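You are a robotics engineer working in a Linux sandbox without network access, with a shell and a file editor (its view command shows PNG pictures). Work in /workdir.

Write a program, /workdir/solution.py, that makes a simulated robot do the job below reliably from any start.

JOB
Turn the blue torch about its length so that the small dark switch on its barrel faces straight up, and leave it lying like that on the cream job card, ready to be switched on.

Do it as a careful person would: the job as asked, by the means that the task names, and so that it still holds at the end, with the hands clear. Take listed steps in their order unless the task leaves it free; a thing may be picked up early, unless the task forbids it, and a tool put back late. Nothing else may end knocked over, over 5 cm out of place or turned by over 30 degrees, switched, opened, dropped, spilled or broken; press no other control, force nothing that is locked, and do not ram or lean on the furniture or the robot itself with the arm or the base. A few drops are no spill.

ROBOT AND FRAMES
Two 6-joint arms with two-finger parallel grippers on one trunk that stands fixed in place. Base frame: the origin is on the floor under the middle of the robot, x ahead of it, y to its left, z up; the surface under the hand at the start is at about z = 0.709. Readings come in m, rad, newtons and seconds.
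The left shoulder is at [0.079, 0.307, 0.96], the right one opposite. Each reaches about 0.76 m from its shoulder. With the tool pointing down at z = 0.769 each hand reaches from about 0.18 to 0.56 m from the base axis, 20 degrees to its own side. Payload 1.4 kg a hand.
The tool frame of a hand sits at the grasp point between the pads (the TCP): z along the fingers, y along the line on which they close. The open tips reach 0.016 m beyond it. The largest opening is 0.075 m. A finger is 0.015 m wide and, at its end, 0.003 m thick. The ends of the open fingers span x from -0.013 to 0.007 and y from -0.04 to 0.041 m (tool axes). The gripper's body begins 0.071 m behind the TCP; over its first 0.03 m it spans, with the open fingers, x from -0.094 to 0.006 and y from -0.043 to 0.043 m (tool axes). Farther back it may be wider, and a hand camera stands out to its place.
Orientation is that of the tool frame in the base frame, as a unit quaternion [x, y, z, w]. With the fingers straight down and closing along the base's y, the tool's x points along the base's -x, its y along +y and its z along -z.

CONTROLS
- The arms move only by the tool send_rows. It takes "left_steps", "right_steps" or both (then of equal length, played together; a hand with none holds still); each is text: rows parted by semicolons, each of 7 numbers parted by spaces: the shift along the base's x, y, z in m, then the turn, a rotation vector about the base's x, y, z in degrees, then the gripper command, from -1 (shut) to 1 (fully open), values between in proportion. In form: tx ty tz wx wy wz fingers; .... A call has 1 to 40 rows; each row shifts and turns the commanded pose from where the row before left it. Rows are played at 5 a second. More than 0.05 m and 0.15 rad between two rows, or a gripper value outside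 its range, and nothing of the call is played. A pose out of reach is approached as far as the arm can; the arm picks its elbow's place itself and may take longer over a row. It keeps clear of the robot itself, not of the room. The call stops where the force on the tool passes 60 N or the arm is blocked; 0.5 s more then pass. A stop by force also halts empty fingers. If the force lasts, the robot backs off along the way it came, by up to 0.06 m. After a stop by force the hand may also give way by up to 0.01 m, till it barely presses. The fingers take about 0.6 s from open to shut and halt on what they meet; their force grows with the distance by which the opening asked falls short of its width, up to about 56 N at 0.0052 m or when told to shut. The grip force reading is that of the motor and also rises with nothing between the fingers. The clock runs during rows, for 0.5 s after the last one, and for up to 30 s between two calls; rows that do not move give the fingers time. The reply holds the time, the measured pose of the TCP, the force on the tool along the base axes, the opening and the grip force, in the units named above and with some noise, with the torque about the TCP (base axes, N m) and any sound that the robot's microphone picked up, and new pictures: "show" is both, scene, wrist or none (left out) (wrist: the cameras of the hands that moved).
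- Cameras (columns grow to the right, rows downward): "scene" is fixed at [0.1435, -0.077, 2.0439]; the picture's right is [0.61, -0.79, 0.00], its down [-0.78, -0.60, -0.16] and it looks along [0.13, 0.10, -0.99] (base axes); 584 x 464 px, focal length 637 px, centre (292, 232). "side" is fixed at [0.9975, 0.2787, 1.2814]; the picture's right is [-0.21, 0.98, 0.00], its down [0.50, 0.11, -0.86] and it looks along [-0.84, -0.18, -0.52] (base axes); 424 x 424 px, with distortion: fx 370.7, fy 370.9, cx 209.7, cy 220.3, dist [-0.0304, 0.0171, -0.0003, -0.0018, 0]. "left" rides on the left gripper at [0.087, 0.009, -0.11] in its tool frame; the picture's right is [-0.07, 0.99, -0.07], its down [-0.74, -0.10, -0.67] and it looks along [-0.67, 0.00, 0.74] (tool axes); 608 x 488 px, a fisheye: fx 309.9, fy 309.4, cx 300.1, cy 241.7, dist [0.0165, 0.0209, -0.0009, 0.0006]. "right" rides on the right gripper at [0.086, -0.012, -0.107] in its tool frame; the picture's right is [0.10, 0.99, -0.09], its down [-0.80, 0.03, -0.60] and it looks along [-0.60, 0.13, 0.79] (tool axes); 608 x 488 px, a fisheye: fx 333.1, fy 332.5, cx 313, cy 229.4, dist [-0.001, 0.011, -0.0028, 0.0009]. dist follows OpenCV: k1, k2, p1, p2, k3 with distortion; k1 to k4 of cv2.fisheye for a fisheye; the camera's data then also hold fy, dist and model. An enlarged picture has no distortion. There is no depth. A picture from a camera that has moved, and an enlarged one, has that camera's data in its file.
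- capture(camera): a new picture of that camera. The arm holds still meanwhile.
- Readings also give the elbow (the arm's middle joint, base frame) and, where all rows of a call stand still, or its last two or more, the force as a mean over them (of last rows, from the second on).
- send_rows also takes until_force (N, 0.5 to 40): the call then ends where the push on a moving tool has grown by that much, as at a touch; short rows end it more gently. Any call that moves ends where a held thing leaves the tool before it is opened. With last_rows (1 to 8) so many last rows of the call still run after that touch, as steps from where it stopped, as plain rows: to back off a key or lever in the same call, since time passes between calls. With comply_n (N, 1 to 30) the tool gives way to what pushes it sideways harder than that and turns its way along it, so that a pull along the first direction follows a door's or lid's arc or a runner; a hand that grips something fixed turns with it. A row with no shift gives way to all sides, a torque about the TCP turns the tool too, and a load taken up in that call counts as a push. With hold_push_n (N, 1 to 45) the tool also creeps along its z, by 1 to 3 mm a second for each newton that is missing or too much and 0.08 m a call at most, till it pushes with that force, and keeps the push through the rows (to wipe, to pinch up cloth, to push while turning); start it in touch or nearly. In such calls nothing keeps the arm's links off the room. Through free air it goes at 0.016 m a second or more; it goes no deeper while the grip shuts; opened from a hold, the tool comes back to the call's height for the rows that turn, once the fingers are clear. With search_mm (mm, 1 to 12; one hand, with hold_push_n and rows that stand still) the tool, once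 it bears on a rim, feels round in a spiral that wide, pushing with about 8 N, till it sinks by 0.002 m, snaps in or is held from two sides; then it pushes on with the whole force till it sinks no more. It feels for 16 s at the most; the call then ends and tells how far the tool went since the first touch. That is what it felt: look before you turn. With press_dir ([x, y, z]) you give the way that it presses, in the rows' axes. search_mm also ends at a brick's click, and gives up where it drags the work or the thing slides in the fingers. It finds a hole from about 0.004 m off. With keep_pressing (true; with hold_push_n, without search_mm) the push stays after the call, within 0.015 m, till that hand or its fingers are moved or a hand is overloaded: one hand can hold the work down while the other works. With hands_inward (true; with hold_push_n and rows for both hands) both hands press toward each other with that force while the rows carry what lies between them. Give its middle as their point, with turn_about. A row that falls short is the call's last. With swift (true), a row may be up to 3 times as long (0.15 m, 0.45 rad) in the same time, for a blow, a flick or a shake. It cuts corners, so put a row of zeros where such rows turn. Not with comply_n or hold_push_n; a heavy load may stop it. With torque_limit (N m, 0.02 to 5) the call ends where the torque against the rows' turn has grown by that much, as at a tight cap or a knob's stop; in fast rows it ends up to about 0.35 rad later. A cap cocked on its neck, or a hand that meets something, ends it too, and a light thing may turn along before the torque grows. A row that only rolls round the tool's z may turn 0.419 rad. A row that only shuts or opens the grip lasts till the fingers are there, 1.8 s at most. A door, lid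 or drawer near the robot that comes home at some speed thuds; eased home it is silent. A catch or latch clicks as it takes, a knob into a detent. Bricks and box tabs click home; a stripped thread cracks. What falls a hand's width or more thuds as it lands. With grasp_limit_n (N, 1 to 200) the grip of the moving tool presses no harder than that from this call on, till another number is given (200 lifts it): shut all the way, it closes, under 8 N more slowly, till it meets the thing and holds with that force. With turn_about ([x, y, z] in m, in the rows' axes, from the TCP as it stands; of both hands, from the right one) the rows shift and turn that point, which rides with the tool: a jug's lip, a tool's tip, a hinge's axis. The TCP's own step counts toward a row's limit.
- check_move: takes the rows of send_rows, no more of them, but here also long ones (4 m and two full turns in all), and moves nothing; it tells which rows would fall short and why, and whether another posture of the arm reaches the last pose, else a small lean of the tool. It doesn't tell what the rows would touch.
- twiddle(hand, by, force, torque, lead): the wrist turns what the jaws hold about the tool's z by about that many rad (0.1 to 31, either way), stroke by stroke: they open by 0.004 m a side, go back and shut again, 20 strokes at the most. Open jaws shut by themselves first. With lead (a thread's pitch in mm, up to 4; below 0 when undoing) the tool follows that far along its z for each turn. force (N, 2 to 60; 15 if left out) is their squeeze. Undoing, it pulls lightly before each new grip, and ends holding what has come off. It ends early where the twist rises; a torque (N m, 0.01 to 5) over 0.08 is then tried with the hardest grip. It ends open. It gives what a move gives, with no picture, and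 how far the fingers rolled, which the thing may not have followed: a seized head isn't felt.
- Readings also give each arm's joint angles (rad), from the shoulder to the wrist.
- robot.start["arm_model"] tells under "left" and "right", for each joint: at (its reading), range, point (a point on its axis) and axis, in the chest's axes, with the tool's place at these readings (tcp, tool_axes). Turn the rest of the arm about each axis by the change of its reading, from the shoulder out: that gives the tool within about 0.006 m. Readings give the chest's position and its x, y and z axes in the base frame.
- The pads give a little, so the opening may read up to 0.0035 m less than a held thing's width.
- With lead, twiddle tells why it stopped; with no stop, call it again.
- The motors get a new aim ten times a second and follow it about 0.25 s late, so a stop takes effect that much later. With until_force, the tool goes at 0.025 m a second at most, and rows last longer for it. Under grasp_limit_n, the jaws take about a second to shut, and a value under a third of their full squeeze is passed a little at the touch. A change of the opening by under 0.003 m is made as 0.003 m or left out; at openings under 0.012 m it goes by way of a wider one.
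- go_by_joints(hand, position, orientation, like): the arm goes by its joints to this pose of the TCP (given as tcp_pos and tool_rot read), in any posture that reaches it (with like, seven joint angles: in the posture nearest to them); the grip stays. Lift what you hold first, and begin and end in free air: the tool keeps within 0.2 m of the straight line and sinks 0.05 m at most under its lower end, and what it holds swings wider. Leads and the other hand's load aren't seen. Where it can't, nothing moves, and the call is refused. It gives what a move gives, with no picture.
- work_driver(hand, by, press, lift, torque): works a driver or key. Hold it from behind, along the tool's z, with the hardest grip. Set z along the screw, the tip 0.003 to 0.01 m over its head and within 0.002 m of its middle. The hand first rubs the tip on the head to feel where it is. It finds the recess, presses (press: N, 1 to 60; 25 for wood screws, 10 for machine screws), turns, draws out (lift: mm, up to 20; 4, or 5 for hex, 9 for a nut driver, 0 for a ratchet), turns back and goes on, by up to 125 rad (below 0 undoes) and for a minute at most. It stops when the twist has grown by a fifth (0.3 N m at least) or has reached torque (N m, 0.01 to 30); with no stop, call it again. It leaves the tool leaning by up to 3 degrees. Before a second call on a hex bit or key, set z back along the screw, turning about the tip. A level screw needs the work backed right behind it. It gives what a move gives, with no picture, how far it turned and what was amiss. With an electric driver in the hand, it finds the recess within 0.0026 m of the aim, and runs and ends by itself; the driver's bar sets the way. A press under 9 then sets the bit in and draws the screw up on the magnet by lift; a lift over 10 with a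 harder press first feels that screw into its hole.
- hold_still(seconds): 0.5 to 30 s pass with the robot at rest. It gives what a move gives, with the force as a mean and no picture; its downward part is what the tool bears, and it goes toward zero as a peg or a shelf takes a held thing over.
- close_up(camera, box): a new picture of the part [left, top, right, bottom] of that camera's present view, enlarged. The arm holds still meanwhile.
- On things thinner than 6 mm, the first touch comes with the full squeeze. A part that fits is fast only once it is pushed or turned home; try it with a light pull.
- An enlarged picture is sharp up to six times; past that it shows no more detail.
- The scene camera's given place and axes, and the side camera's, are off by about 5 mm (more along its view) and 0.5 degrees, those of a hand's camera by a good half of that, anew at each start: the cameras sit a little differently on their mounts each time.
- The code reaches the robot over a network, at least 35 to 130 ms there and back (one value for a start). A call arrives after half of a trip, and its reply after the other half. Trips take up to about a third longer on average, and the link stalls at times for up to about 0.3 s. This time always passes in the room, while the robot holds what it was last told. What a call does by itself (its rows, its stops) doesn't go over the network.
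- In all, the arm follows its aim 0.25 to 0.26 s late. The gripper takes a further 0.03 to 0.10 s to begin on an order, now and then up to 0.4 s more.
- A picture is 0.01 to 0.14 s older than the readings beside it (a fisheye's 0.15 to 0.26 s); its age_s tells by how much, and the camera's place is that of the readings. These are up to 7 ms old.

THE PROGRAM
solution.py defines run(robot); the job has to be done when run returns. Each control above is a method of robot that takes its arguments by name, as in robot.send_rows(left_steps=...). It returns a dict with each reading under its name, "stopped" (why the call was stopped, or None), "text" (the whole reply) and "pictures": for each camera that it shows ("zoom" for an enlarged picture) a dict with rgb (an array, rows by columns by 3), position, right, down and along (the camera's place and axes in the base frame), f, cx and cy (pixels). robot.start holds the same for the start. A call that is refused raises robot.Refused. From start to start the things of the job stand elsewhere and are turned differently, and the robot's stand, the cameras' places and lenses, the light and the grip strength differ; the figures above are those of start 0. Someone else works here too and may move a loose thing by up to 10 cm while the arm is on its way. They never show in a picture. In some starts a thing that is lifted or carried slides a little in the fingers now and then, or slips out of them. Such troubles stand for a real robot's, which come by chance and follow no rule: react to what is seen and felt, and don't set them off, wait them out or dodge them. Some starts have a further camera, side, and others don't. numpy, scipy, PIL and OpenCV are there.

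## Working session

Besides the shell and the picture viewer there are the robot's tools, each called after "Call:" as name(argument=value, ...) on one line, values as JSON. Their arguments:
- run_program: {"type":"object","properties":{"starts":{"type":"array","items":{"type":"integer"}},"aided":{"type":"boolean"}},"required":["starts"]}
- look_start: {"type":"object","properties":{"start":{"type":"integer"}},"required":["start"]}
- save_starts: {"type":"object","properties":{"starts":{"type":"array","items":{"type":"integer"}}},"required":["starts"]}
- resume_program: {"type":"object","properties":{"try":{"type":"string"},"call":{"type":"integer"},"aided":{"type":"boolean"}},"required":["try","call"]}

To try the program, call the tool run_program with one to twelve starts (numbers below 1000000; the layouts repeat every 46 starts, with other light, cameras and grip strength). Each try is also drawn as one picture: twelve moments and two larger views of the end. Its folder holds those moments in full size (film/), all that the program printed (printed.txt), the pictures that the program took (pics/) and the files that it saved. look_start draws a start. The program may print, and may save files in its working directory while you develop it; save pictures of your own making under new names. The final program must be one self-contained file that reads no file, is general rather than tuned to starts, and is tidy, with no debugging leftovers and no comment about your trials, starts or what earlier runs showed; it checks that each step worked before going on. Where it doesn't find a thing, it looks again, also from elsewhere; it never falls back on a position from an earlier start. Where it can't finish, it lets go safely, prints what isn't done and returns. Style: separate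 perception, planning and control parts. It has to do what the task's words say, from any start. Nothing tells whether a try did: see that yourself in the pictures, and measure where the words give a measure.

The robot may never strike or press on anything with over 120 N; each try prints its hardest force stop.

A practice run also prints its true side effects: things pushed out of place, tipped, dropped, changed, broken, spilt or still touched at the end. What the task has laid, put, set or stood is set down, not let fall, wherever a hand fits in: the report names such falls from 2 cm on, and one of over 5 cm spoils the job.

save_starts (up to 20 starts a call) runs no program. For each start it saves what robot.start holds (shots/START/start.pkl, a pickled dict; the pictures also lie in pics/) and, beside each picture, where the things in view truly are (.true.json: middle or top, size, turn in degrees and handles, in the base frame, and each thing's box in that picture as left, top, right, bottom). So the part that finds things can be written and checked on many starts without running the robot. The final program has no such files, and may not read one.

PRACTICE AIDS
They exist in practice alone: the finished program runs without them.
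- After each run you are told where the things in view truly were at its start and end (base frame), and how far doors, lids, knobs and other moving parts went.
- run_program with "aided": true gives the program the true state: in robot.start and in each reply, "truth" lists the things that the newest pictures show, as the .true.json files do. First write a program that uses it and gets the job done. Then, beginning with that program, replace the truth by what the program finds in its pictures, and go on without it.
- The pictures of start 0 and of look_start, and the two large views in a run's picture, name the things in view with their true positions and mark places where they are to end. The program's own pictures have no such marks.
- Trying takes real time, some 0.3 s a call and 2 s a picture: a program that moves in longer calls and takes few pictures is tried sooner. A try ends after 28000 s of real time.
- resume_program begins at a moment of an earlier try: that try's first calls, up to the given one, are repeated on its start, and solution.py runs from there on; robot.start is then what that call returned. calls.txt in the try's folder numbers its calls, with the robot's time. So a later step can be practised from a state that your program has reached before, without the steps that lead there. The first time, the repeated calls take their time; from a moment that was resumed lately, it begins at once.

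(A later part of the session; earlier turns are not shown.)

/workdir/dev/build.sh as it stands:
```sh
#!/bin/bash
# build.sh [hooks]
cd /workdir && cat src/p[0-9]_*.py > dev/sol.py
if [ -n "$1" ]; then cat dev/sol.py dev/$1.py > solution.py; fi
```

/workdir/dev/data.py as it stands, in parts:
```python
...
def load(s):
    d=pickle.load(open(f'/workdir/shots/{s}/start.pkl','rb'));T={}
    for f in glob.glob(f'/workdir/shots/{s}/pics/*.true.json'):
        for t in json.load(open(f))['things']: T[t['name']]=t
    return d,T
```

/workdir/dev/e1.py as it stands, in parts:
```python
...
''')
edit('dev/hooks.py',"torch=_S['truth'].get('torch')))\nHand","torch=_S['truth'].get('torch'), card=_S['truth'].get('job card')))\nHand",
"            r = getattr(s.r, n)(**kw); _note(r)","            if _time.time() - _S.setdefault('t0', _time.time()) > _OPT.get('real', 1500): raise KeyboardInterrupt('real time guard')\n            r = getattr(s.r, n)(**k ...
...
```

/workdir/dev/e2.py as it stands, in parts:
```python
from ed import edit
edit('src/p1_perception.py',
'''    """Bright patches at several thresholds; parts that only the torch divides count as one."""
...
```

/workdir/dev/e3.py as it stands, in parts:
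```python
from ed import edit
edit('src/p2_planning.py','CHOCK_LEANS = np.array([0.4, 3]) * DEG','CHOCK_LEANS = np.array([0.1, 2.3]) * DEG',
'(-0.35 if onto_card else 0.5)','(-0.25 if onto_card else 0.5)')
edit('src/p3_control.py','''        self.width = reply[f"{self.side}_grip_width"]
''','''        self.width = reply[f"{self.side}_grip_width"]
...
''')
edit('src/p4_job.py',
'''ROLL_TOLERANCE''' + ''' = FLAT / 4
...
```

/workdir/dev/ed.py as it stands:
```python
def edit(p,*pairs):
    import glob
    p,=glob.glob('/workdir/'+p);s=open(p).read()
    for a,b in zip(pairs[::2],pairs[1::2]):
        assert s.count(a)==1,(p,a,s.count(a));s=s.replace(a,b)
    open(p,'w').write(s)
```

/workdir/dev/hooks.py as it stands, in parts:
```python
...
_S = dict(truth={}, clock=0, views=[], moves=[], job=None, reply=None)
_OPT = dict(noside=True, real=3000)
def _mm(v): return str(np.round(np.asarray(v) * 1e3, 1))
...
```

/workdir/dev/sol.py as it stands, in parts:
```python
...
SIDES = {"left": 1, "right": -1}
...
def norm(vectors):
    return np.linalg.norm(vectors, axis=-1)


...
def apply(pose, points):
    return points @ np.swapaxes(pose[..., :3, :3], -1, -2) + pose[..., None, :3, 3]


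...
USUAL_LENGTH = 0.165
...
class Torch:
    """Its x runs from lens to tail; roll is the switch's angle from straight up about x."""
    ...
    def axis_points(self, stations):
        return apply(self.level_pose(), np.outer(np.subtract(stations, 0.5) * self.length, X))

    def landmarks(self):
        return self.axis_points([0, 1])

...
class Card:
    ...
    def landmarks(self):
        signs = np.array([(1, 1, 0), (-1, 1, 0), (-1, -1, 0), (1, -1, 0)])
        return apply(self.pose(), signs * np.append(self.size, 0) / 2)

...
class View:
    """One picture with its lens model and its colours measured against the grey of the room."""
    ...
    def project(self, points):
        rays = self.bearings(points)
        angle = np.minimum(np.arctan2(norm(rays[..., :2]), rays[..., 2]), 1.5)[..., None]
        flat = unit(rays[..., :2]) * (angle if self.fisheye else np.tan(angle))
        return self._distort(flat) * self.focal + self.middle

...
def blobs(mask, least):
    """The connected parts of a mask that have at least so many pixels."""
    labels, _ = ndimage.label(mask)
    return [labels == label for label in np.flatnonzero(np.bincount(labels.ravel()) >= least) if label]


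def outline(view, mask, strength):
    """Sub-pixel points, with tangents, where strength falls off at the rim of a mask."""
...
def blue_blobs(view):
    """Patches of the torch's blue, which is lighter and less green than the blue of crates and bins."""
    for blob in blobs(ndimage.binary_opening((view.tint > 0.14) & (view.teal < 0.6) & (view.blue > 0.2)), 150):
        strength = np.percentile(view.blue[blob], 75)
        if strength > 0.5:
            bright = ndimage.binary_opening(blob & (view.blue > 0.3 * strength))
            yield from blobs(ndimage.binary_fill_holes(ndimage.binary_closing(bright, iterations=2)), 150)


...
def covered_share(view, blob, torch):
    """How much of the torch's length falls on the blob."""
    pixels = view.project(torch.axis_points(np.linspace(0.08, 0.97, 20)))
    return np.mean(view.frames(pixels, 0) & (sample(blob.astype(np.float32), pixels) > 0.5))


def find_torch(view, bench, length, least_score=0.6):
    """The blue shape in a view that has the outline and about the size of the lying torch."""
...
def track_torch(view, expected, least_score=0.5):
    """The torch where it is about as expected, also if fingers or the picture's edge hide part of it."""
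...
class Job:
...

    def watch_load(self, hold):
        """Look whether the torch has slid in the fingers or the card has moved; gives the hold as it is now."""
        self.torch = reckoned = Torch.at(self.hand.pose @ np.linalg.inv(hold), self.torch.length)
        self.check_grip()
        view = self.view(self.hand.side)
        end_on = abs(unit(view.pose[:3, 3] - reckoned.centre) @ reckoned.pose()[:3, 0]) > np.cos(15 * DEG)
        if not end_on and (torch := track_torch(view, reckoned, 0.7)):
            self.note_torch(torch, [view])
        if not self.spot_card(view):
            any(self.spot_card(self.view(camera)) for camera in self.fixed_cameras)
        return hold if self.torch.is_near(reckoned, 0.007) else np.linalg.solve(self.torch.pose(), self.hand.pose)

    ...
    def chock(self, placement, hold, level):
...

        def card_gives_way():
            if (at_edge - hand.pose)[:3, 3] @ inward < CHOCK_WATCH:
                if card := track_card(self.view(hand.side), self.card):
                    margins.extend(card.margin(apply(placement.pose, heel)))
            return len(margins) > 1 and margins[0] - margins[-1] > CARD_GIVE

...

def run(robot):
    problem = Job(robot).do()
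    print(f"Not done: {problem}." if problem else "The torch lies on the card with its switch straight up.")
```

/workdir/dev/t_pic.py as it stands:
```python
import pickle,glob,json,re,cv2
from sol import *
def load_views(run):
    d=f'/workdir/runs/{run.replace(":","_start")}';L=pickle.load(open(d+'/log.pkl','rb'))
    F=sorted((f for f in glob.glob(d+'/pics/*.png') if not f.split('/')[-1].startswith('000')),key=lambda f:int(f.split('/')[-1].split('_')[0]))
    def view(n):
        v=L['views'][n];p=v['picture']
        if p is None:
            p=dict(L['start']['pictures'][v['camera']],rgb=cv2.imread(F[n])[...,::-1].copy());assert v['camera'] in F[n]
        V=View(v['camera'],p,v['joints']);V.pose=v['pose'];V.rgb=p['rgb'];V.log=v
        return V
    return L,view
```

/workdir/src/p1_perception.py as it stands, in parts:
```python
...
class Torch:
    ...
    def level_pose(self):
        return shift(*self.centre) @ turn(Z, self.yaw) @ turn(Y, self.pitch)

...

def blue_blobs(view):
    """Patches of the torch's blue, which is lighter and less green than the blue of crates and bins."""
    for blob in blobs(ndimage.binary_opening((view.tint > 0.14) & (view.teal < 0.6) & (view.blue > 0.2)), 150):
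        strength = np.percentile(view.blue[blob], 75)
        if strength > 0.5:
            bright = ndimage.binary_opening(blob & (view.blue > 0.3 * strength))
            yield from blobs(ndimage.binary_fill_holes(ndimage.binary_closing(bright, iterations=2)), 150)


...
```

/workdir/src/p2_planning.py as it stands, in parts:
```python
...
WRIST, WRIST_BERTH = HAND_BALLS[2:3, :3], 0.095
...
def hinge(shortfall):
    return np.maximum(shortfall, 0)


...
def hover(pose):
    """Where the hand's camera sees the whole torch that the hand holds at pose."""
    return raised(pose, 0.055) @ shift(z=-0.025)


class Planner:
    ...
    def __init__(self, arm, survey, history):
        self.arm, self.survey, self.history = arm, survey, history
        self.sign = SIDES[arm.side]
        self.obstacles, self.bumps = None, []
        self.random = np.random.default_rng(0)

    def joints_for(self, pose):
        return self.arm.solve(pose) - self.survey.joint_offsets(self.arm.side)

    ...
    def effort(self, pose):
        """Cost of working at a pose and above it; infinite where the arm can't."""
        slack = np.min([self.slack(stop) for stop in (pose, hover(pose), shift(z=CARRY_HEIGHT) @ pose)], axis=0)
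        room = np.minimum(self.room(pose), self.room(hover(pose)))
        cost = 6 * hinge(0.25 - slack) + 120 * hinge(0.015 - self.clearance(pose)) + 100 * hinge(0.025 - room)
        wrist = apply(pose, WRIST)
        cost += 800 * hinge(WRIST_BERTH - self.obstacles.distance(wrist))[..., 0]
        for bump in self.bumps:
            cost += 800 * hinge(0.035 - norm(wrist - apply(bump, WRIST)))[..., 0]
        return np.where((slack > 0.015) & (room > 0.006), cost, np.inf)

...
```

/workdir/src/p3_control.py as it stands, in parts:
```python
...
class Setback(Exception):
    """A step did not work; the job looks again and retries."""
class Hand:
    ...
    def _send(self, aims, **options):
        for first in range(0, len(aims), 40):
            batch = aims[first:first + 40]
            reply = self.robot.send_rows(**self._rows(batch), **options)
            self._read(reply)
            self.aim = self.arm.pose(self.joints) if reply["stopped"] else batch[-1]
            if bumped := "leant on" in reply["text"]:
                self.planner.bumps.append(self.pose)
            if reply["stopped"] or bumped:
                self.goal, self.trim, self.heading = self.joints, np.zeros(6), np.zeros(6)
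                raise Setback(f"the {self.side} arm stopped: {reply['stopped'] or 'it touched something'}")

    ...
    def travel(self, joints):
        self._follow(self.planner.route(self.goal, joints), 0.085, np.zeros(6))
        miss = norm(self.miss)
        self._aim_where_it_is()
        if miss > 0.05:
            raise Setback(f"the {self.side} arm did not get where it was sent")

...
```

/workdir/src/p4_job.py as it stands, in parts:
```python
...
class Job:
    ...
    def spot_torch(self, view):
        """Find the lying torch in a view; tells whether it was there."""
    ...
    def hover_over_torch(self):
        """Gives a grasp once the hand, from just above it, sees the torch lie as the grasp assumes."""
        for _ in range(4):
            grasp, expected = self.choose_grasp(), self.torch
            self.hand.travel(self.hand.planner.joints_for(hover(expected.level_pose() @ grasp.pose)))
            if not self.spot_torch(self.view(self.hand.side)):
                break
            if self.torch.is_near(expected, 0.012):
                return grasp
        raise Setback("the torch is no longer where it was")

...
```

```bash
cd /workdir/dev; cp -r ../src src_v8; python - <<'E'
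from ed import edit
edit('src/p1_perception.py',
'''            bright = ndimage.binary_opening(blob & (view.blue > 0.3 * strength))
''',
'''            greener = blob & (view.teal > np.percentile(view.teal[blob], 15) + 0.13)
            blob &= ~ndimage.binary_opening(greener, iterations=3)
            bright = ndimage.binary_opening(blob & (view.blue > 0.3 * strength))
''')
E
./build.sh; tail -9 a.txt | grep px; cat > t_y.py <<'E'
from t_pic import *
import sol,sys
_f=sol.fit_torch
def f(*a):
    o=_f(*a);print('  fit',np.round(o[0].centre,3),round(o[1],2),len(a[1]));return o
sol.fit_torch=f
ims=[]
for a in sys.argv[1:]:
    run,n=a.rsplit(':',1);n=int(n)
    L,view=load_views(run)
    V=view(n);exp=Torch(**V.log['torch']);print(a,V.camera,np.round(exp.centre,3), V.log['truth']['torch']['centre'])
    print(track_torch(V,exp) is not None)
    im=V.rgb[...,::-1].copy()
    for b in blue_blobs(V):
        e,_=outline(V,b,V.blue)
        for p in e: cv2.circle(im,tuple(p.astype(int)),1,(0,255,0),-1)
    for p in V.project(exp.axis_points(np.linspace(0,1,21))): cv2.circle(im,tuple(p.astype(int)),2,(0,0,255),-1)
    ims.append(cv2.resize(im,(608,488)))
while len(ims)%2: ims.append(ims[0]*0)
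cv2.imwrite('d.png',np.vstack([np.hstack(ims[i:i+2]) for i in range(0,len(ims),2)]))
E
python t_y.py 035:66:20 030:33:14 030:33:18 030:33:36
```

```text
035:66 v30 right hover_over_torch px 21981 diff 11128 None None
035:66 v32 right hover_over_torch px 22329 diff 10916 None None
035:66 v34 right hover_over_torch px 22065 diff 10946 None None
035:66 v36 right hover_over_torch px 22296 diff 10990 None [-6.1  6.7  3.9]
035:66 v38 right hover_over_torch px 22229 diff 10879 None None
035:66 v40 right hover_over_torch px 22127 diff 10983 None [-5.8  7.4  2.6]
035:66 v42 right hover_over_torch px 22204 diff 11031 None [-5.9  6.7  3.6]
035:66:20 right [ 0.58  -0.036  0.817] [0.571, -0.027, 0.826]
  fit [ 0.587 -0.1    0.85 ] 0.31 205
  fit [ 0.589 -0.084  0.844] 0.25 196
False
030:33:14 right [ 0.634 -0.062  0.785] [0.629, -0.063, 0.792]
  fit [ 0.624 -0.037  0.788] 0.25 178
  fit [ 0.624 -0.047  0.791] 0.26 170
False
030:33:18 right [ 0.631 -0.068  0.756] [0.626, -0.068, 0.764]
  fit [ 0.628 -0.065  0.769] 0.44 188
  fit [ 0.628 -0.065  0.77 ] 0.51 171
True
030:33:36 right [ 0.623 -0.074  0.75 ] [0.618, -0.072, 0.754]
  fit [ 0.623 -0.073  0.752] 0.32 217
  fit [ 0.623 -0.073  0.756] 0.52 129
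True
```

View /workdir/dev/d.png

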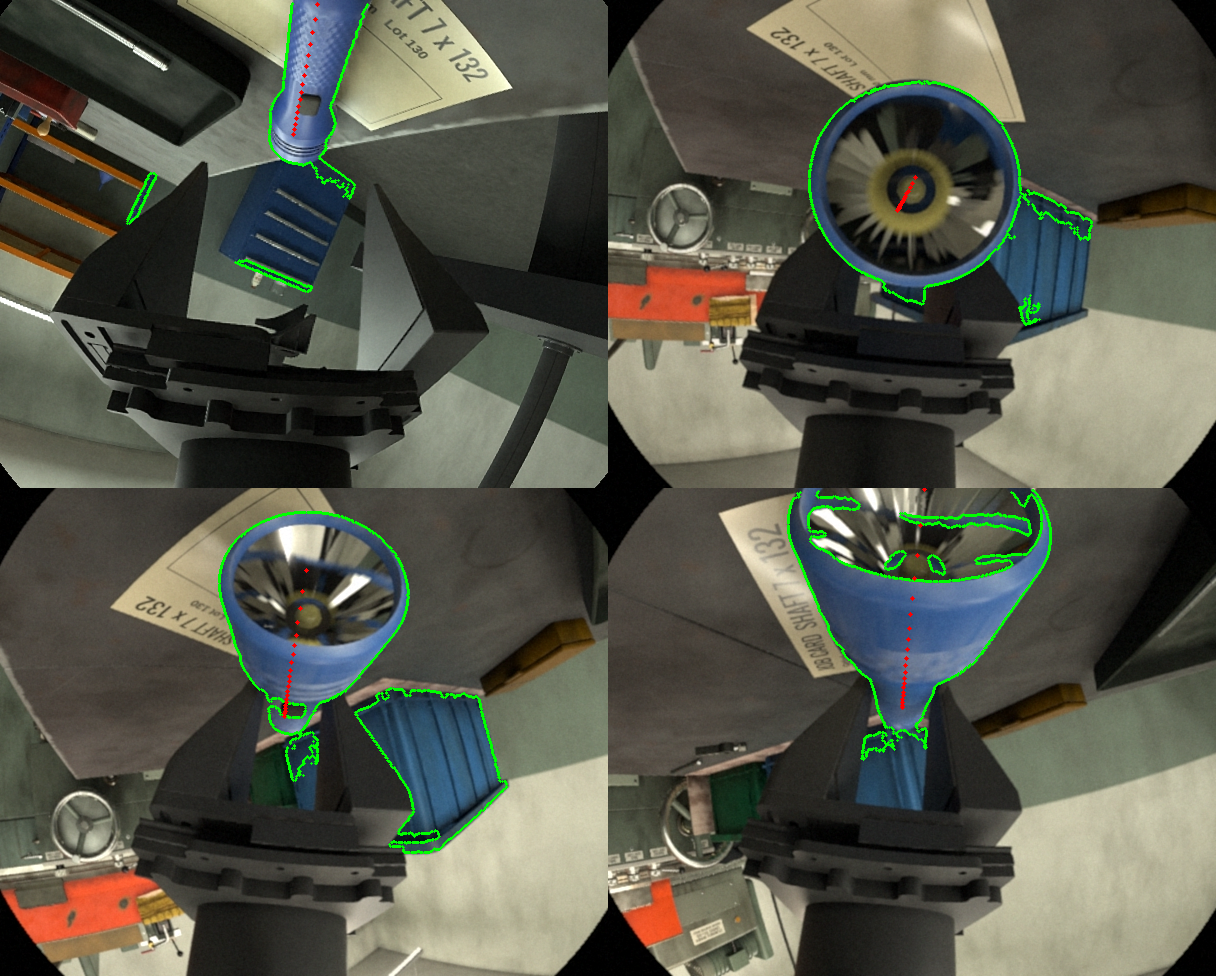

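```bash
cd /workdir/dev; cat > t_x.py <<'E'
from t_pic import *
import sol,sys
from multiprocessing import Pool
def mk(hi,lo,it):
  def new(view):
    teal=cv2.medianBlur(view.teal.astype(np.float32),5) if it else view.teal
    for blob in blobs(ndimage.binary_opening((view.tint > 0.14) & (view.teal < 0.6) & (view.blue > 0.2)), 150):
        strength = np.percentile(view.blue[blob], 75)
        if strength > 0.5:
            excess=(teal - np.percentile(teal[blob], 15))*blob
            greener = ndimage.binary_opening(excess > hi, iterations=3)
            if it: greener = ndimage.binary_dilation(greener, iterations=it, mask=excess>lo)
            bright = ndimage.binary_opening(blob & ~greener & (view.blue > 0.3 * strength))
            yield from blobs(ndimage.binary_fill_holes(ndimage.binary_closing(bright, iterations=2)), 150)
  return new
F=[mk(9,9,0),mk(.13,0,0),mk(.13,.09,30),mk(.11,.11,3)]
def one(run):
    L,view=load_views(run);out=[];N=0
    for n,v in enumerate(L['views'][:90]):
        if not v['torch'] or v['picture'] is None or v['by']=='card_gives_way': continue
        V=view(n);exp=Torch(**v['torch']);N+=1
        m=[np.any([b for b in f(V) if covered_share(V,b,exp)>0]+[np.zeros_like(V.blue,bool)],axis=0) for f in (F[0],F[3])]
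        d=(m[0]^m[1]).sum()
        if d>10:
            r=[]
            for f in F:
                sol.blue_blobs=f
                t=(track_torch(V,exp,.7 if v['by']=='watch_load' else .5) if V.camera in SIDES else None) or (v['by']!='watch_load' and find_torch(V,v['bench'],exp.length))
                r.append(t)
            out.append(f"{run} v{n} {v['by'][:5]} px "+' '.join('%5s'%('-' if not t else '%.0f'%(norm(t.landmarks()-exp.landmarks()).max()*1e3)) for t in r))
    return out+[f'{run}: {N}']
runs=[r.split('/')[-1].replace('_start',':') for p in ('029','030','035') for r in sorted(glob.glob(f'/workdir/runs/{p}_*'))]
with Pool(2) as P:
    for o in P.imap(one,runs): print('\n'.join(o))
E
timeout 570 python t_x.py > a.txt; grep -c px a.txt; grep px a.txt | grep -v -- "-     -     -     -" | head -70
```

```text
84
029:25 v12 calib px     -     5     5     5
029:33 v21 watch px     -     -     5    17
029:34 v6 calib px    15    15    15    15
029:34 v30 hover px     3     3     3     3
030:33 v14 watch px     -     -     9     -
030:33 v18 watch px     -     -     5     5
030:33 v36 watch px     -     -     1     1
030:33 v40 watch px     -    18     2     9
030:33 v42 watch px     -     -     1     5
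030:33 v46 watch px     -     -     2     2
030:33 v53 watch px     -     -     5     3
030:33 v54 watch px     -     -     2     5
030:33 v64 watch px     -     -     3    10
030:33 v65 watch px     -     -     7    17
030:33 v69 watch px     -     -     2     -
030:33 v70 watch px     -     -     2     -
030:33 v79 watch px     -     -     2     2
030:33 v80 watch px     -     -     2     2
030:33 v84 watch px     -     -     5     5
030:33 v85 watch px     -     -     5     5
030:33 v89 watch px     -     -     2     2
030:59 v23 watch px     -     5     5     5
030:59 v27 watch px     -     2     2     2
030:59 v28 watch px     -     2     2     2
030:59 v33 watch px     -     4     4     4
030:69 v14 watch px     -     3     4     4
030:79 v24 watch px     -     -     5     -
030:79 v28 watch px     -     2     2     2
030:81 v18 watch px     -     -     2     6
030:81 v19 watch px     -     -     4     -
030:81 v25 watch px     -     -     4     4
030:81 v26 watch px     -     -     6     -
030:81 v33 watch px     -     -     4     4
030:81 v34 watch px     -     -     3     3
030:81 v40 watch px     -     -     2     2
030:81 v41 watch px     -     -     2     2
030:81 v47 watch px     -     -     2     2
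035:106 v24 watch px     -    35     9    15
035:106 v25 watch px     -     -    32     -
035:106 v26 watch px     -     -     9     -
035:106 v63 put_d px    13    13    13    13
035:106 v74 put_d px    16    16    16    16
035:106 v84 put_d px    14    14    14    14
035:106 v87 watch px     3     -     3     3
035:47 v11 watch px     -     2     2     2
035:47 v15 watch px     -     2     2     2
035:47 v20 watch px     -     1     1     1
035:47 v21 watch px     -     6     6     6
035:47 v25 watch px     -     1     2     1
035:47 v26 watch px     -     1     1     1
035:51 v6 calib px    19    19    19    19
035:51 v15 watch px     -     1     1     1
035:51 v19 watch px     -     1     1     1
035:51 v20 watch px     -     1     1     1
035:51 v28 watch px     -     1     1     1
035:51 v29 watch px     -     1     1     1
035:51 v38 watch px     -     1     1     1
035:51 v39 watch px     -     1     1     1
035:51 v48 watch px     -     2     2     2
035:51 v49 watch px     -     2     2     2
035:66 v17 watch px     4     4     4     3
035:66 v20 hover px     -     -     9     -
035:66 v22 hover px     -    21    10     -
035:66 v24 hover px     -    21    10    10
035:66 v26 hover px     -    17    10    10
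035:66 v28 hover px     -     -    10    10
035:66 v30 hover px     -     -    10    14
035:66 v32 hover px     -     -    11    11
035:66 v34 hover px     -     -    10    10
035:66 v36 hover px     -    20    10    10
```

```bash
cd /workdir/dev; python - <<'E'
from ed import edit
edit('src/p1_perception.py',
'''            greener = blob & (view.teal > np.percentile(view.teal[blob], 15) + 0.13)
            blob &= ~ndimage.binary_opening(greener, iterations=3)
            bright = ndimage.binary_opening(blob & (view.blue > 0.3 * strength))
''',
'''            bright = ndimage.binary_opening(blob & ~greener_parts(view, blob) & (view.blue > 0.3 * strength))
''',
'''def blue_blobs(view):
''',
'''def greener_parts(view, blob):
    """Where a blue blob runs on into a greener thing behind it."""
    teal = cv2.medianBlur(view.teal, 5)
    excess = blob * (teal - np.percentile(teal[blob], 15))
    cores = ndimage.binary_opening(excess > 0.13, iterations=3)
    return ndimage.binary_dilation(cores, iterations=30, mask=excess > 0.09)


def blue_blobs(view):
''')
edit('src/p2_planning.py',
'''        self.obstacles, self.bumps = None, []
''','''        self.obstacles, self.shunned_poses = None, []
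''',
'''        for bump in self.bumps:
            cost += 800 * hinge(0.035 - norm(wrist - apply(bump, WRIST)))[..., 0]
''','''        for shunned in self.shunned_poses:
            cost += 800 * hinge(0.035 - norm(wrist - apply(shunned, WRIST)))[..., 0]
''')
edit('src/p3_control.py','self.planner.bumps.append(self.pose)','self.planner.shunned_poses.append(self.pose)')
edit('src/p4_job.py',
'''            self.hand.travel(self.hand.planner.joints_for(hover(expected.level_pose() @ grasp.pose)))
            if not self.spot_torch(self.view(self.hand.side)):
                break
''','''            pose = expected.level_pose() @ grasp.pose
            self.hand.travel(self.hand.planner.joints_for(hover(pose)))
            if not self.spot_torch(self.view(self.hand.side)):
                self.hand.planner.shunned_poses.append(pose)
                break
''',
'''raise Setback("the torch is no longer where it was")''','''raise Setback("the torch was not seen where it had been")''')
E
./build.sh; grep -n "bumps" *.py | grep -v "^sol_old" | head; python t_y.py 035:106:24 035:106:25 035:106:26 035:66:20
```

```text
035:106:24 left [ 0.581 -0.102  0.851] [0.587, -0.081, 0.854]
  fit [ 0.583 -0.103  0.853] 0.92 185
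  fit [ 0.583 -0.103  0.853] 0.92 185
True
035:106:25 left [ 0.583 -0.125  0.858] [0.59, -0.103, 0.86]
  fit [ 0.592 -0.117  0.863] 0.71 205
  fit [ 0.592 -0.117  0.863] 0.74 193
True
035:106:26 left [ 0.577 -0.117  0.849] [0.581, -0.098, 0.851]
  fit [ 0.579 -0.118  0.85 ] 0.94 186
  fit [ 0.579 -0.118  0.85 ] 0.94 186
True
035:66:20 right [ 0.58  -0.036  0.817] [0.571, -0.027, 0.826]
  fit [ 0.574 -0.031  0.815] 0.97 174
  fit [ 0.574 -0.031  0.815] 0.97 174
True
```

View /workdir/dev/d.png

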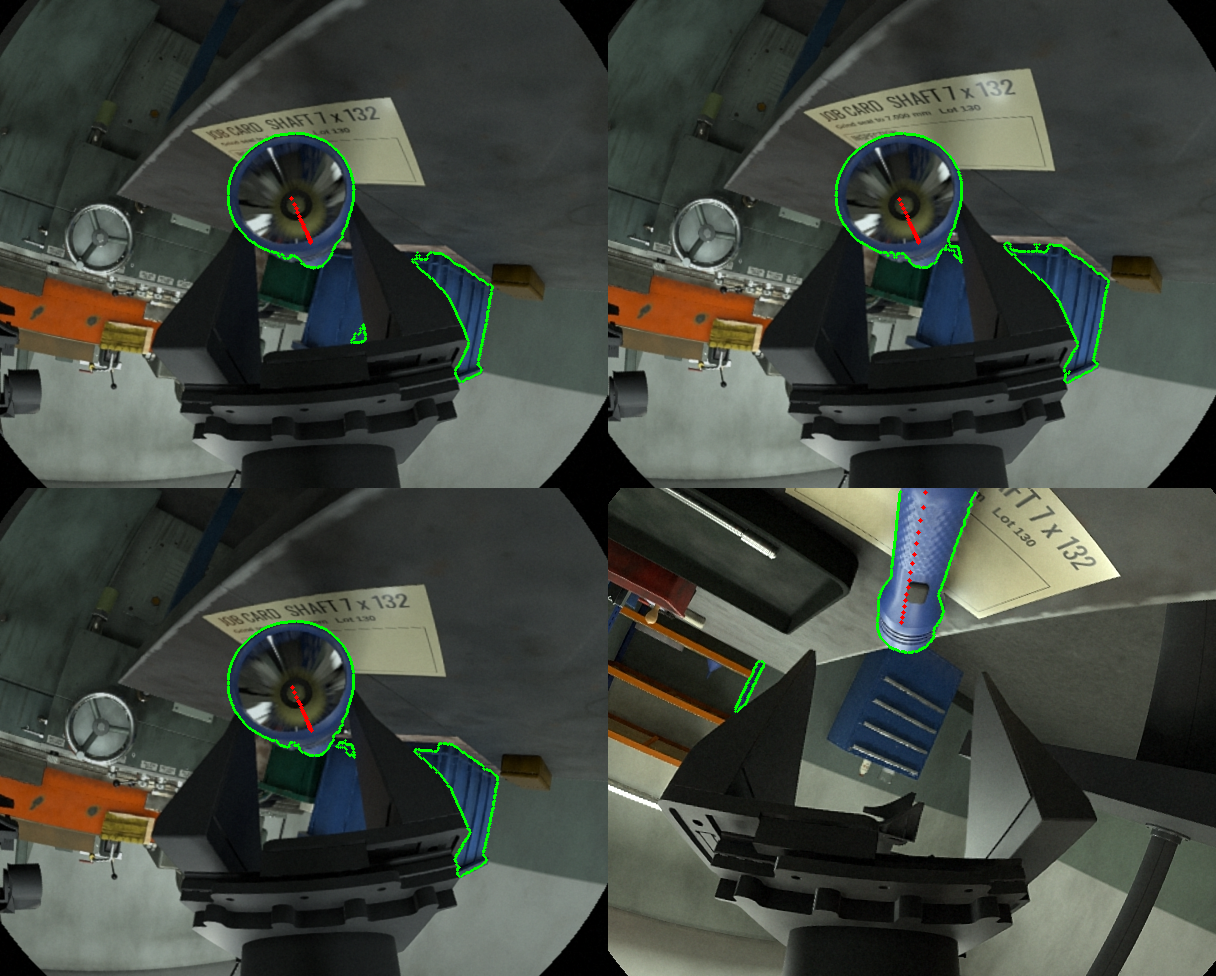

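```bash
cd /workdir/dev; python - <<'E'
s=open('hooks.py').read()
s=s.replace("_OPT = dict(noside=True, real=3000)","_OPT = dict(noside=True, fakecard=True, real=2000)")
if 'def _pick' not in s:
    s=s.replace("def run(robot):\n    t0","""_pick0 = Job.pick
def _pick(s):
    if _OPT.get('fakecard') and not _S.get('faked'):
        _S['faked'] = True; g = np.random.default_rng(int(s.card.centre[0] * 1e6)); a = g.uniform(-1.7, 1.7); d = g.uniform(0.03, 0.1)
        s.card = replace(s.card, centre=s.card.centre + d * np.array([np.cos(a), np.sin(a), 0]), yaw=s.card.yaw + g.uniform(-.4, .4)); print('FAKE card', d, a)
    return _pick0(s)
Job.pick = _pick
def run(robot):
    t0""")
open('hooks.py','w').write(s)
E
./build.sh hooks; cat > t_z.py <<'E'
import pickle,json,glob
from sol import *
from multiprocessing import Pool
def one(n):
    S=pickle.load(open(f'/workdir/shots/{n}/start.pkl','rb'));o=[]
    T={}
    for f in glob.glob(f'/workdir/shots/{n}/pics/*.true.json'):
        J=json.load(open(f)); J=J if isinstance(J,list) else J.get('things',J)
        for t in J: T[t['name']]=t
    for c in ('scene','side'):
        V=View(c,S['pictures'][c]);t=find_torch(V,T['job card']['centre'][2],USUAL_LENGTH,.75)
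        o.append('-' if t is None else c[1])
    return f"{n}:{''.join(o)}"
with Pool(2) as P: print(*P.map(one,range(36)))
E
python t_z.py
```

```text
0:ci 1:ci 2:-i 3:ci 4:-i 5:ci 6:ci 7:ci 8:ci 9:ci 10:ci 11:-i 12:ci 13:c- 14:ci 15:c- 16:ci 17:-- 18:c- 19:ci 20:ci 21:c- 22:ci 23:ci 24:ci 25:ci 26:ci 27:c- 28:ci 29:ci 30:ci 31:ci 32:c- 33:ci 34:ci 35:ci
```

Call:
run_program(starts=[66,47,48,62,71,4,6], aided=true)

```text
start 66: the program ran to its end; ended at 1083 s after 826 calls; force stops 0; side effects: none; picture: runs/036_start66/film.png
truly, at the start (base frame, m): torch middle [0.723, 0.043, 0.83], turned 174.0 degrees; job card middle [0.586, -0.043, 0.804], turned -178.0 degrees
truly, at the end (base frame, m): torch middle [0.603, -0.05, 0.827], turned -136.0 degrees; job card middle [0.589, -0.02, 0.804], turned 180.0 degrees
truly, parts that move: dog thumb screw turns from 0 (shut) to 810 (open) degrees: 0 at the start, 0 to 0 on the way, 0 at the end; yellow gauge case lid turns from 0 (shut) to 110 (open) degrees: -0 at the start, -0 to -0 on the way, -0 at the end

start 47: the program ran to its end; ended at 295 s after 206 calls; force stops 0; side effects: none; picture: runs/036_start47/film.png
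truly, at the start (base frame, m): torch middle [0.372, 0.022, 0.71], turned 176.0 degrees; job card middle [0.426, -0.134, 0.691], turned -175.0 degrees; shaft blank middle [0.559, -0.232, 0.857], turned 170.0 degrees; shaft blank middle [0.56, -0.265, 0.851], turned -17.0 degrees; shaft blank middle [0.559, -0.295, 0.851], turned -17.0 degrees; shaft blank middle [0.566, -0.274, 0.857], turned -14.0 degrees; shaft blank middle [0.57, -0.271, 0.865], turned -9.0 degrees; shaft blank middle [0.565, -0.314, 0.851], turned -19.0 degrees; shaft blank middle [0.572, -0.3, 0.858], turned -16.0 degrees; shaft blank middle [0.578, -0.262, 0.862], turned -8.0 degrees; shaft blank middle [0.588, -0.274, 0.857], turned -11.0 degrees; shaft blank middle [0.58, -0.33, 0.851], turned -24.0 degrees; shaft blank middle [0.6, -0.234, 0.863], turned 175.0 degrees; shaft blank middle [0.602, -0.266, 0.855], turned -17.0 degrees; shaft blank middle [0.604, -0.287, 0.857], turned -12.0 degrees; shaft blank middle [0.607, -0.303, 0.857], turned -20.0 degrees
truly, at the end (base frame, m): torch middle [0.425, -0.109, 0.711], turned 143.0 degrees; job card middle [0.428, -0.136, 0.691], turned -174.0 degrees; shaft blank middle [0.559, -0.295, 0.851], turned -17.0 degrees; shaft blank middle [0.565, -0.314, 0.851], turned -19.0 degrees; shaft blank middle [0.572, -0.3, 0.858], turned -16.0 degrees; shaft blank middle [0.56, -0.265, 0.851], turned -17.0 degrees; shaft blank middle [0.566, -0.274, 0.857], turned -14.0 degrees; shaft blank middle [0.58, -0.33, 0.851], turned -24.0 degrees; shaft blank middle [0.57, -0.271, 0.865], turned -9.0 degrees; driving dog middle [0.447, -0.345, 0.696], turned -150.0 degrees; steel shaft stand middle [0.465, 0.449, 0.709], turned -165.0 degrees; shaft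 blank middle [0.559, -0.232, 0.857], turned 170.0 degrees; shaft blank middle [0.578, -0.262, 0.862], turned -8.0 degrees; shaft blank middle [0.588, -0.274, 0.857], turned -11.0 degrees; dog thumb screw middle [0.477, -0.327, 0.696], turned to 0.0 degrees (shut 0.0, open 810.0); shaft blank middle [0.604, -0.322, 0.851], turned -22.0 degrees
truly, parts that move: dog thumb screw turns from 0 (shut) to 810 (open) degrees: 0 at the start, 0 to 0 on the way, 0 at the end; dog screw stem slides from 0 (shut) to 3 (open) mm: -0 at the start, -0 to -0 on the way, -0 at the end; yellow gauge case lid turns from 0 (shut) to 110 (open) degrees: -0 at the start, -0 to -0 on the way, -0 at the end

start 48: the program ran to its end; ended at 239 s after 149 calls; force stops 0; side effects: none; picture: runs/036_start48/film.png
truly, at the start (base frame, m): torch middle [0.334, 0.064, 0.797], turned -177.0 degrees; job card middle [0.336, -0.182, 0.769], turned -6.0 degrees; shaft blank middle [0.329, 0.04, 0.777], turned -84.0 degrees; master shaft middle [0.402, 0.099, 0.777], turned 65.0 degrees; dark green tray middle [0.366, 0.146, 0.784], turned -175.0 degrees; driving dog middle [0.445, -0.401, 0.775], turned -154.0 degrees; dog thumb screw middle [0.48, -0.383, 0.775], turned to 0.0 degrees (shut 0.0, open 810.0); shaft blank middle [0.483, -0.557, 0.773], turned -171.0 degrees; ground shaft middle [0.717, -0.333, 0.906], turned -176.0 degrees; ground shaft middle [0.719, -0.358, 0.906], turned -176.0 degrees; ground shaft middle [0.72, -0.383, 0.906], turned -176.0 degrees; red parts bin middle [0.499, 0.373, 0.797], turned -171.0 degrees; yellow hole plate middle [0.744, -0.294, 0.858], turned -176.0 degrees; ground shaft middle [0.742, -0.307, 0.906],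 turned -176.0 degrees; ground shaft middle [0.743, -0.332, 0.906], turned -176.0 degrees; ground shaft middle [0.722, -0.408, 0.906], turned -176.0 degrees
truly, at the end (base frame, m): torch middle [0.342, -0.16, 0.794], turned 131.0 degrees; job card middle [0.336, -0.186, 0.769], turned -7.0 degrees; driving dog middle [0.445, -0.401, 0.775], turned -154.0 degrees; steel shaft stand middle [0.445, 0.524, 0.791], turned -146.0 degrees; dog thumb screw middle [0.48, -0.383, 0.775], turned to 0.0 degrees (shut 0.0, open 810.0); red parts bin middle [0.499, 0.373, 0.797], turned -171.0 degrees; dark green tray middle [0.366, 0.146, 0.784], turned -175.0 degrees; shaft blank middle [0.483, -0.557, 0.773], turned -171.0 degrees; master shaft middle [0.402, 0.099, 0.777], turned 65.0 degrees; shaft blank middle [0.329, 0.04, 0.777], turned -84.0 degrees
truly, parts that move: dog thumb screw turns from 0 (shut) to 810 (open) degrees: 0 at the start, 0 to 0 on the way, 0 at the end; yellow gauge case lid turns from 0 (shut) to 110 (open) degrees: -0 at the start, -0 to -0 on the way, -0 at the end; dog screw stem slides from -1 (shut) to 3 (open) mm: 0 at the start, 0 to 0 on the way, 0 at the end

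start 62: the program ran to its end; ended at 268 s after 148 calls; force stops 0; side effects: none; picture: runs/036_start62/film.png
truly, at the start (base frame, m): torch middle [0.367, 0.035, 0.769], turned -178.0 degrees; job card middle [0.249, -0.136, 0.718], turned 28.0 degrees; shaft blank middle [0.595, -0.25, 0.897], turned -179.0 degrees; driving dog middle [0.432, -0.362, 0.724], turned 151.0 degrees; shaft blank middle [0.61, -0.321, 0.891], turned -14.0 degrees; dog thumb screw middle [0.464, -0.38, 0.724], turned to 0.0 degrees (shut 0.0, open 810.0); shaft blank middle [0.638, -0.29, 0.886], turned -12.0 degrees; shaft blank middle [0.638, -0.322, 0.884], turned -14.0 degrees; shaft blank middle [0.642, -0.34, 0.884], turned -13.0 degrees; shaft blank middle [0.648, -0.316, 0.891], turned -17.0 degrees; shaft blank middle [0.364, 0.084, 0.726], turned -88.0 degrees; shaft blank middle [0.664, -0.341, 0.884], turned -11.0 degrees; dark green tray middle [0.381, 0.136, 0.732], turned -178.0 degrees; shaft blank middle [0.427, -0.52, 0.722], turned -177.0 degrees; ground shaft middle [0.672, -0.351, 0.845], turned 179.0 degrees; ground shaft middle [0.671, -0.373, 0.845], turned 179.0 degrees
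truly, at the end (base frame, m): torch middle [0.269, -0.151, 0.741], turned -108.0 degrees; job card middle [0.248, -0.134, 0.719], turned 27.0 degrees; driving dog middle [0.432, -0.362, 0.724], turned 151.0 degrees; shaft blank middle [0.427, -0.52, 0.722], turned -177.0 degrees; red parts bin middle [0.52, 0.333, 0.744], turned -169.0 degrees; dark green tray middle [0.381, 0.136, 0.732], turned -178.0 degrees; shaft blank middle [0.364, 0.084, 0.726], turned -88.0 degrees; feed handwheel middle [0.143, -0.746, 0.813], turned to 0.0 degrees (shut -720.0, open 720.0); infeed lever middle [0.279, -0.806, 0.918], turned to 0.0 degrees (shut 0.0, open 50.0); ground shaft middle [0.671, -0.419, 0.845], turned 179.0 degrees; feed rate knob middle [0.204, -0.819, 0.914], turned to 0.0 degrees (shut 0.0, open 180.0)
truly, parts that move: dog thumb screw turns from 0 (shut) to 810 (open) degrees: 0 at the start, 0 to 0 on the way, 0 at the end; feed handwheel turns from -720 (shut) to 720 (open) degrees: 0 at the start, 0 to 0 on the way, 0 at the end; infeed lever turns from 0 (shut) to 50 (open) degrees: 0 at the start, 0 to 0 on the way, 0 at the end; feed rate knob turns from 0 (shut) to 180 (open) degrees: 0 at the start, 0 to 0 on the way, 0 at the end; yellow gauge case lid turns from 0 (shut) to 110 (open) degrees: -0 at the start, -0 to -0 on the way, -0 at the end; dog screw stem slides from 0 (shut) to 3 (open) mm: -0 at the start, -0 to -0 on the way, -0 at the end

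start 71: the program ran to its end; ended at 475 s after 307 calls; force stops 0; side effects: none; picture: runs/036_start71/film.png
truly, at the start (base frame, m): torch middle [0.354, -0.014, 0.77], turned 171.0 degrees; job card middle [0.225, -0.228, 0.717], turned 46.0 degrees; driving dog middle [0.356, -0.408, 0.723], turned -167.0 degrees; shaft blank middle [0.519, -0.321, 0.883], turned -169.0 degrees; dog thumb screw middle [0.392, -0.4, 0.723], turned to 0.0 degrees (shut 0.0, open 810.0); shaft blank middle [0.528, -0.305, 0.889], turned -171.0 degrees; shaft blank middle [0.54, -0.337, 0.883], turned 2.0 degrees; shaft blank middle [0.549, -0.344, 0.889], turned 5.0 degrees; shaft blank middle [0.549, -0.367, 0.883], turned 2.0 degrees; shaft blank middle [0.552, -0.34, 0.897], turned 10.0 degrees; shaft blank middle [0.557, -0.328, 0.894], turned 12.0 degrees; shaft blank middle [0.564, -0.367, 0.89], turned 4.0 degrees; shaft blank middle [0.562, -0.383, 0.883], turned 0.0 degrees; shaft blank middle [0.571, -0.336, 0.889], turned 8.0 degrees; shaft blank middle [0.574, -0.351, 0.883], turned -2.0 degrees; shaft blank middle [0.569, -0.293, 0.896], turned -165.0 degrees
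truly, at the end (base frame, m): torch middle [0.251, -0.242, 0.741], turned -113.0 degrees; job card middle [0.219, -0.222, 0.717], turned 46.0 degrees; driving dog middle [0.356, -0.408, 0.723], turned -167.0 degrees; shaft blank middle [0.519, -0.321, 0.883], turned -169.0 degrees; shaft blank middle [0.528, -0.305, 0.889], turned -171.0 degrees; dog thumb screw middle [0.392, -0.4, 0.723], turned to 0.0 degrees (shut 0.0, open 810.0); shaft blank middle [0.54, -0.337, 0.883], turned 2.0 degrees; shaft blank middle [0.549, -0.344, 0.889], turned 5.0 degrees; shaft blank middle [0.549, -0.367, 0.883], turned 2.0 degrees; shaft blank middle [0.552, -0.34, 0.897], turned 10.0 degrees; shaft blank middle [0.557, -0.328, 0.894], turned 12.0 degrees; shaft blank middle [0.564, -0.367, 0.89], turned 4.0 degrees; shaft blank middle [0.562, -0.383, 0.883], turned 0.0 degrees; shaft blank middle [0.571, -0.336, 0.889], turned 8.0 degrees; shaft blank middle [0.376, -0.547, 0.721], turned 178.0 degrees; shaft blank middle [0.574, -0.351, 0.883], turned -2.0 degrees
truly, parts that move: dog thumb screw turns from 0 (shut) to 810 (open) degrees: 0 at the start, 0 to 0 on the way, 0 at the end; dog screw stem slides from 0 (shut) to 3 (open) mm: -0 at the start, -0 to -0 on the way, -0 at the end; yellow gauge case lid turns from 0 (shut) to 110 (open) degrees: -0 at the start, -0 to -0 on the way, -0 at the end

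start 4: the program ran to its end; ended at 421 s after 287 calls; force stops 0; side effects: none; picture: runs/036_start4/film.png
truly, at the start (base frame, m): torch middle [0.34, 0.093, 0.735], turned -171.0 degrees; job card middle [0.342, -0.19, 0.709], turned 171.0 degrees; shaft blank middle [0.544, -0.201, 0.874], turned -175.0 degrees; shaft blank middle [0.555, -0.186, 0.881], turned -177.0 degrees; shaft blank middle [0.325, 0.12, 0.716], turned -81.0 degrees; shaft blank middle [0.563, -0.219, 0.874], turned -4.0 degrees; shaft blank middle [0.581, -0.212, 0.885], turned 5.0 degrees; dark green tray middle [0.336, 0.174, 0.722], turned -171.0 degrees; shaft blank middle [0.596, -0.179, 0.887], turned -172.0 degrees; shaft blank middle [0.609, -0.135, 0.874], turned 92.0 degrees; driving dog middle [0.454, -0.327, 0.714], turned -171.0 degrees; dog thumb screw middle [0.49, -0.322, 0.714], turned to 0.0 degrees (shut 0.0, open 810.0); shaft blank middle [0.643, -0.149, 0.88], turned 93.0 degrees; shaft blank middle [0.645, -0.142, 0.874], turned 94.0 degrees; shaft blank middle [0.647, -0.245, 0.874], turned -8.0 degrees; shaft blank middle [0.657, -0.238, 0.881], turned -10.0 degrees
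truly, at the end (base frame, m): torch middle [0.348, -0.164, 0.733], turned 127.0 degrees; job card middle [0.345, -0.189, 0.709], turned 170.0 degrees; red parts bin middle [0.455, 0.415, 0.734], turned -166.0 degrees; steel shaft stand middle [0.424, 0.515, 0.728], turned 170.0 degrees; driving dog middle [0.454, -0.327, 0.714], turned -171.0 degrees; dark green tray middle [0.336, 0.173, 0.722], turned -171.0 degrees; shaft blank middle [0.462, -0.466, 0.713], turned -170.0 degrees; shaft blank middle [0.544, -0.201, 0.874], turned -175.0 degrees; shaft blank middle [0.563, -0.219, 0.874], turned -4.0 degrees; shaft blank middle [0.555, -0.186, 0.881], turned -177.0 degrees; shaft blank middle [0.581, -0.212, 0.885], turned 5.0 degrees; shaft blank middle [0.325, 0.119, 0.717], turned -81.0 degrees; feed handwheel middle [0.208, -0.724, 0.803], turned to 0.0 degrees (shut -720.0, open 720.0); shaft blank middle [0.62, -0.247, 0.881], turned -7.0 degrees; infeed lever middle [0.349, -0.767, 0.907], turned to 0.0 degrees (shut 0.0, open 50.0); shaft blank middle [0.596, -0.179, 0.887], turned -172.0 degrees
truly, parts that move: dog thumb screw turns from 0 (shut) to 810 (open) degrees: 0 at the start, 0 to 0 on the way, 0 at the end; feed handwheel turns from -720 (shut) to 720 (open) degrees: 0 at the start, 0 to 0 on the way, 0 at the end; infeed lever turns from 0 (shut) to 50 (open) degrees: 0 at the start, 0 to 0 on the way, 0 at the end; feed rate knob turns from 0 (shut) to 180 (open) degrees: 0 at the start, 0 to 0 on the way, 0 at the end; dog screw stem slides from 0 (shut) to 3 (open) mm: 0 at the start, 0 to 0 on the way, 0 at the end; comparator plunger slides from 0 (shut) to 12 (open) mm: -0 at the start, -0 to -0 on the way, -0 at the end; yellow gauge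 case lid turns from 0 (shut) to 110 (open) degrees: -0 at the start, -0 to -0 on the way, -0 at the end

start 6: the program ran to its end; ended at 216 s after 140 calls; force stops 0; side effects: none; picture: runs/036_start6/film.png
truly, at the start (base frame, m): torch middle [0.507, 0.105, 0.816], turned 178.0 degrees; job card middle [0.406, -0.06, 0.788], turned 89.0 degrees; shaft blank middle [0.498, 0.143, 0.796], turned -92.0 degrees; dark green tray middle [0.522, 0.199, 0.802], turned 178.0 degrees; driving dog middle [0.54, -0.422, 0.794], turned -146.0 degrees; dog thumb screw middle [0.573, -0.399, 0.794], turned to 0.0 degrees (shut 0.0, open 810.0)
truly, at the end (base frame, m): torch middle [0.382, -0.056, 0.813], turned -134.0 degrees; job card middle [0.411, -0.06, 0.788], turned 89.0 degrees; driving dog middle [0.54, -0.422, 0.794], turned -146.0 degrees; dark green tray middle [0.521, 0.198, 0.802], turned 178.0 degrees; dog thumb screw middle [0.573, -0.399, 0.794], turned to 0.0 degrees (shut 0.0, open 810.0); shaft blank middle [0.498, 0.142, 0.796], turned -92.0 degrees; shaft blank middle [0.588, -0.553, 0.792], turned -172.0 degrees; red parts bin middle [0.651, 0.446, 0.815], turned -173.0 degrees; steel shaft stand middle [0.623, 0.561, 0.808], turned -162.0 degrees
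truly, parts that move: dog thumb screw turns from 0 (shut) to 810 (open) degrees: 0 at the start, 0 to 0 on the way, 0 at the end; yellow gauge case lid turns from 0 (shut) to 110 (open) degrees: -0 at the start, -0 to -0 on the way, -0 at the end
```

```bash
cd /workdir/dev; python summ.py 036; for s in 66 47 48 62 71 4 6; do echo == $s; grep -A14 FAKE ../runs/036_start$s/printed.txt | grep -E "FAKE| card " | cut -c1-130 | head -5; done
```

```text
4 <slip> r18:rest21 ~ r14/18:(-2>-18) <slip> r18/-18:rest-19 r18/-18:(1>2) => ('scene', '3.3', '16') DONE
6 r42:rest21 r18/18:(1>1) => ('scene', '3.2', '17') DONE
47 r38:rest-89 r18/-18:rest-39 r18/-18:rest-20 r18/-18:(2>2) => ('scene', '4.3', '16') DONE
48 r10:rest21 <slip> r18/-18:(1>1) => ('scene', '1.6', '17') DONE
62 r34:rest20 r-10/18:(2>2) => ('scene', '-3.5', '20') DONE
66 l50/-18H:rest19 l54:(2>18) r26/18:(1>18) ~ r26:rest-15 r30:(1>15) r30/-18:(-2>-18) r38/18:(2>18) r38:(1>18) r38:(0>18) r34:(0>14) r34:(-4>-18) r34/18:(1>1) => ('scene', '-0.1', '19') DONE
71 r18:rest20 r-10/18:(1>18) r-10/-18:(0>-18) r-10/18:(2>18) r-10:(2>3) => ('scene', '-3.7', '21') DONE
== 66
FAKE card 0.08080652429435005 -0.8653902568534716
      v17 left card False [ 0.639 -0.112  0.802] -181.6 | err [ 53.3 -68.8  -1.9]
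      v18 scene card True [ 0.592 -0.055  0.798] -179.5 | err [  6.3 -12.   -6.1]
      v19 left card True [ 0.592 -0.056  0.798] -180.0 | err [  5.8 -13.4  -6.1]
== 47
FAKE card 0.08150418427354006 -0.01687323814301278
      v10 right card True [ 0.428 -0.135  0.69 ] -175.0 | err [ 2.4 -1.1 -0.7]
      v11 right card False [ 0.428 -0.135  0.69 ] -175.0 | err [ 2.4 -1.1 -0.7]
== 48
FAKE card 0.08984432162940896 -0.407139934595947
      v12 right card False [ 0.398 -0.217  0.769] 183.9 | err [ 61.8 -35.    0.3]
      v13 scene card False [ 0.398 -0.217  0.769] 183.9 | err [ 61.8 -35.    0.3]
== 62
FAKE card 0.06253828635391936 0.2040351355596648
      v19 right card False [ 0.316 -0.121  0.714] -135.3 | err [66.7 14.5 -4.4]
      v20 scene card True [ 0.25  -0.131  0.713] -150.0 | err [ 0.7  4.7 -5.2]
== 71
FAKE card 0.04879716280698014 -0.8057614023784871
      v25 right card False [ 0.263 -0.264  0.712] -137.7 | err [ 37.7 -36.   -4.8]
      v26 scene card True [ 0.229 -0.23   0.712] -134.3 | err [ 4.5 -2.3 -4.8]
== 4
FAKE card 0.0470863973710203 1.6068864047408524
      v12 scene card True [ 0.342 -0.185  0.707] 171.7 | err [ 0.3  4.8 -2.3]
== 6
FAKE card 0.0906840059891337 -0.6151143948775311
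      v12 right card False [ 0.473 -0.12   0.788] -109.6 | err [ 67.1 -60.1  -0.5]
      v13 scene card False [ 0.473 -0.12   0.788] -109.6 | err [ 67.1 -60.1  -0.5]
      v14 right card False [ 0.473 -0.12   0.788] -109.6 | err [ 67.1 -60.1  -0.5]
      v15 scene card True [ 0.399 -0.068  0.788] -92.0 | err [-6.9 -7.8 -0.5]
```

```bash
cd /workdir/runs; for d in 029_* 030_* 035_* 036_*; do a=$(grep -A1 "open tilt" $d/printed.txt | grep -c "card False"); b=$(grep -A1 "open tilt" $d/printed.txt | grep -c "card True"); [ $a -gt 0 ] && echo $d $a/$((a+b)); done; grep -A26 FAKE 036_start48/printed.txt | grep -E "FAKE| card |place|open" | cut -c1-130
```

```text
FAKE card 0.08984432162940896 -0.407139934595947
grasp right pitch 10 lean 0 flip False at 0.46 cost 26.5 open False
      v12 right card False [ 0.398 -0.217  0.769] 183.9 | err [ 61.8 -35.    0.3]
      v13 scene card False [ 0.398 -0.217  0.769] 183.9 | err [ 61.8 -35.    0.3]
  place edge None way 0 cost 26.4 [ 0.392 -0.214  0.79 ] yaw -26.7 pitch 3.0 roll 18.0 
      v14 right card False [ 0.398 -0.217  0.769] 183.9 | err [ 61.8 -35.    0.3]
      v15 scene card True [ 0.315 -0.181  0.769] 173.4 | err [-20.7   0.6   0.3]
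  place edge None way 0 cost 26.4 [ 0.31  -0.177  0.79 ] yaw -36.5 pitch 3.0 roll 18.0 
      v16 right card True [ 0.314 -0.181  0.769] 173.4 | err [-21.7   1.1   0.3]
      open tilt 0 jump [-0.2 -0.1  0. ]
      v17 right card True [ 0.316 -0.181  0.769] 173.1 | err [-20.5   0.9   0.3]
```

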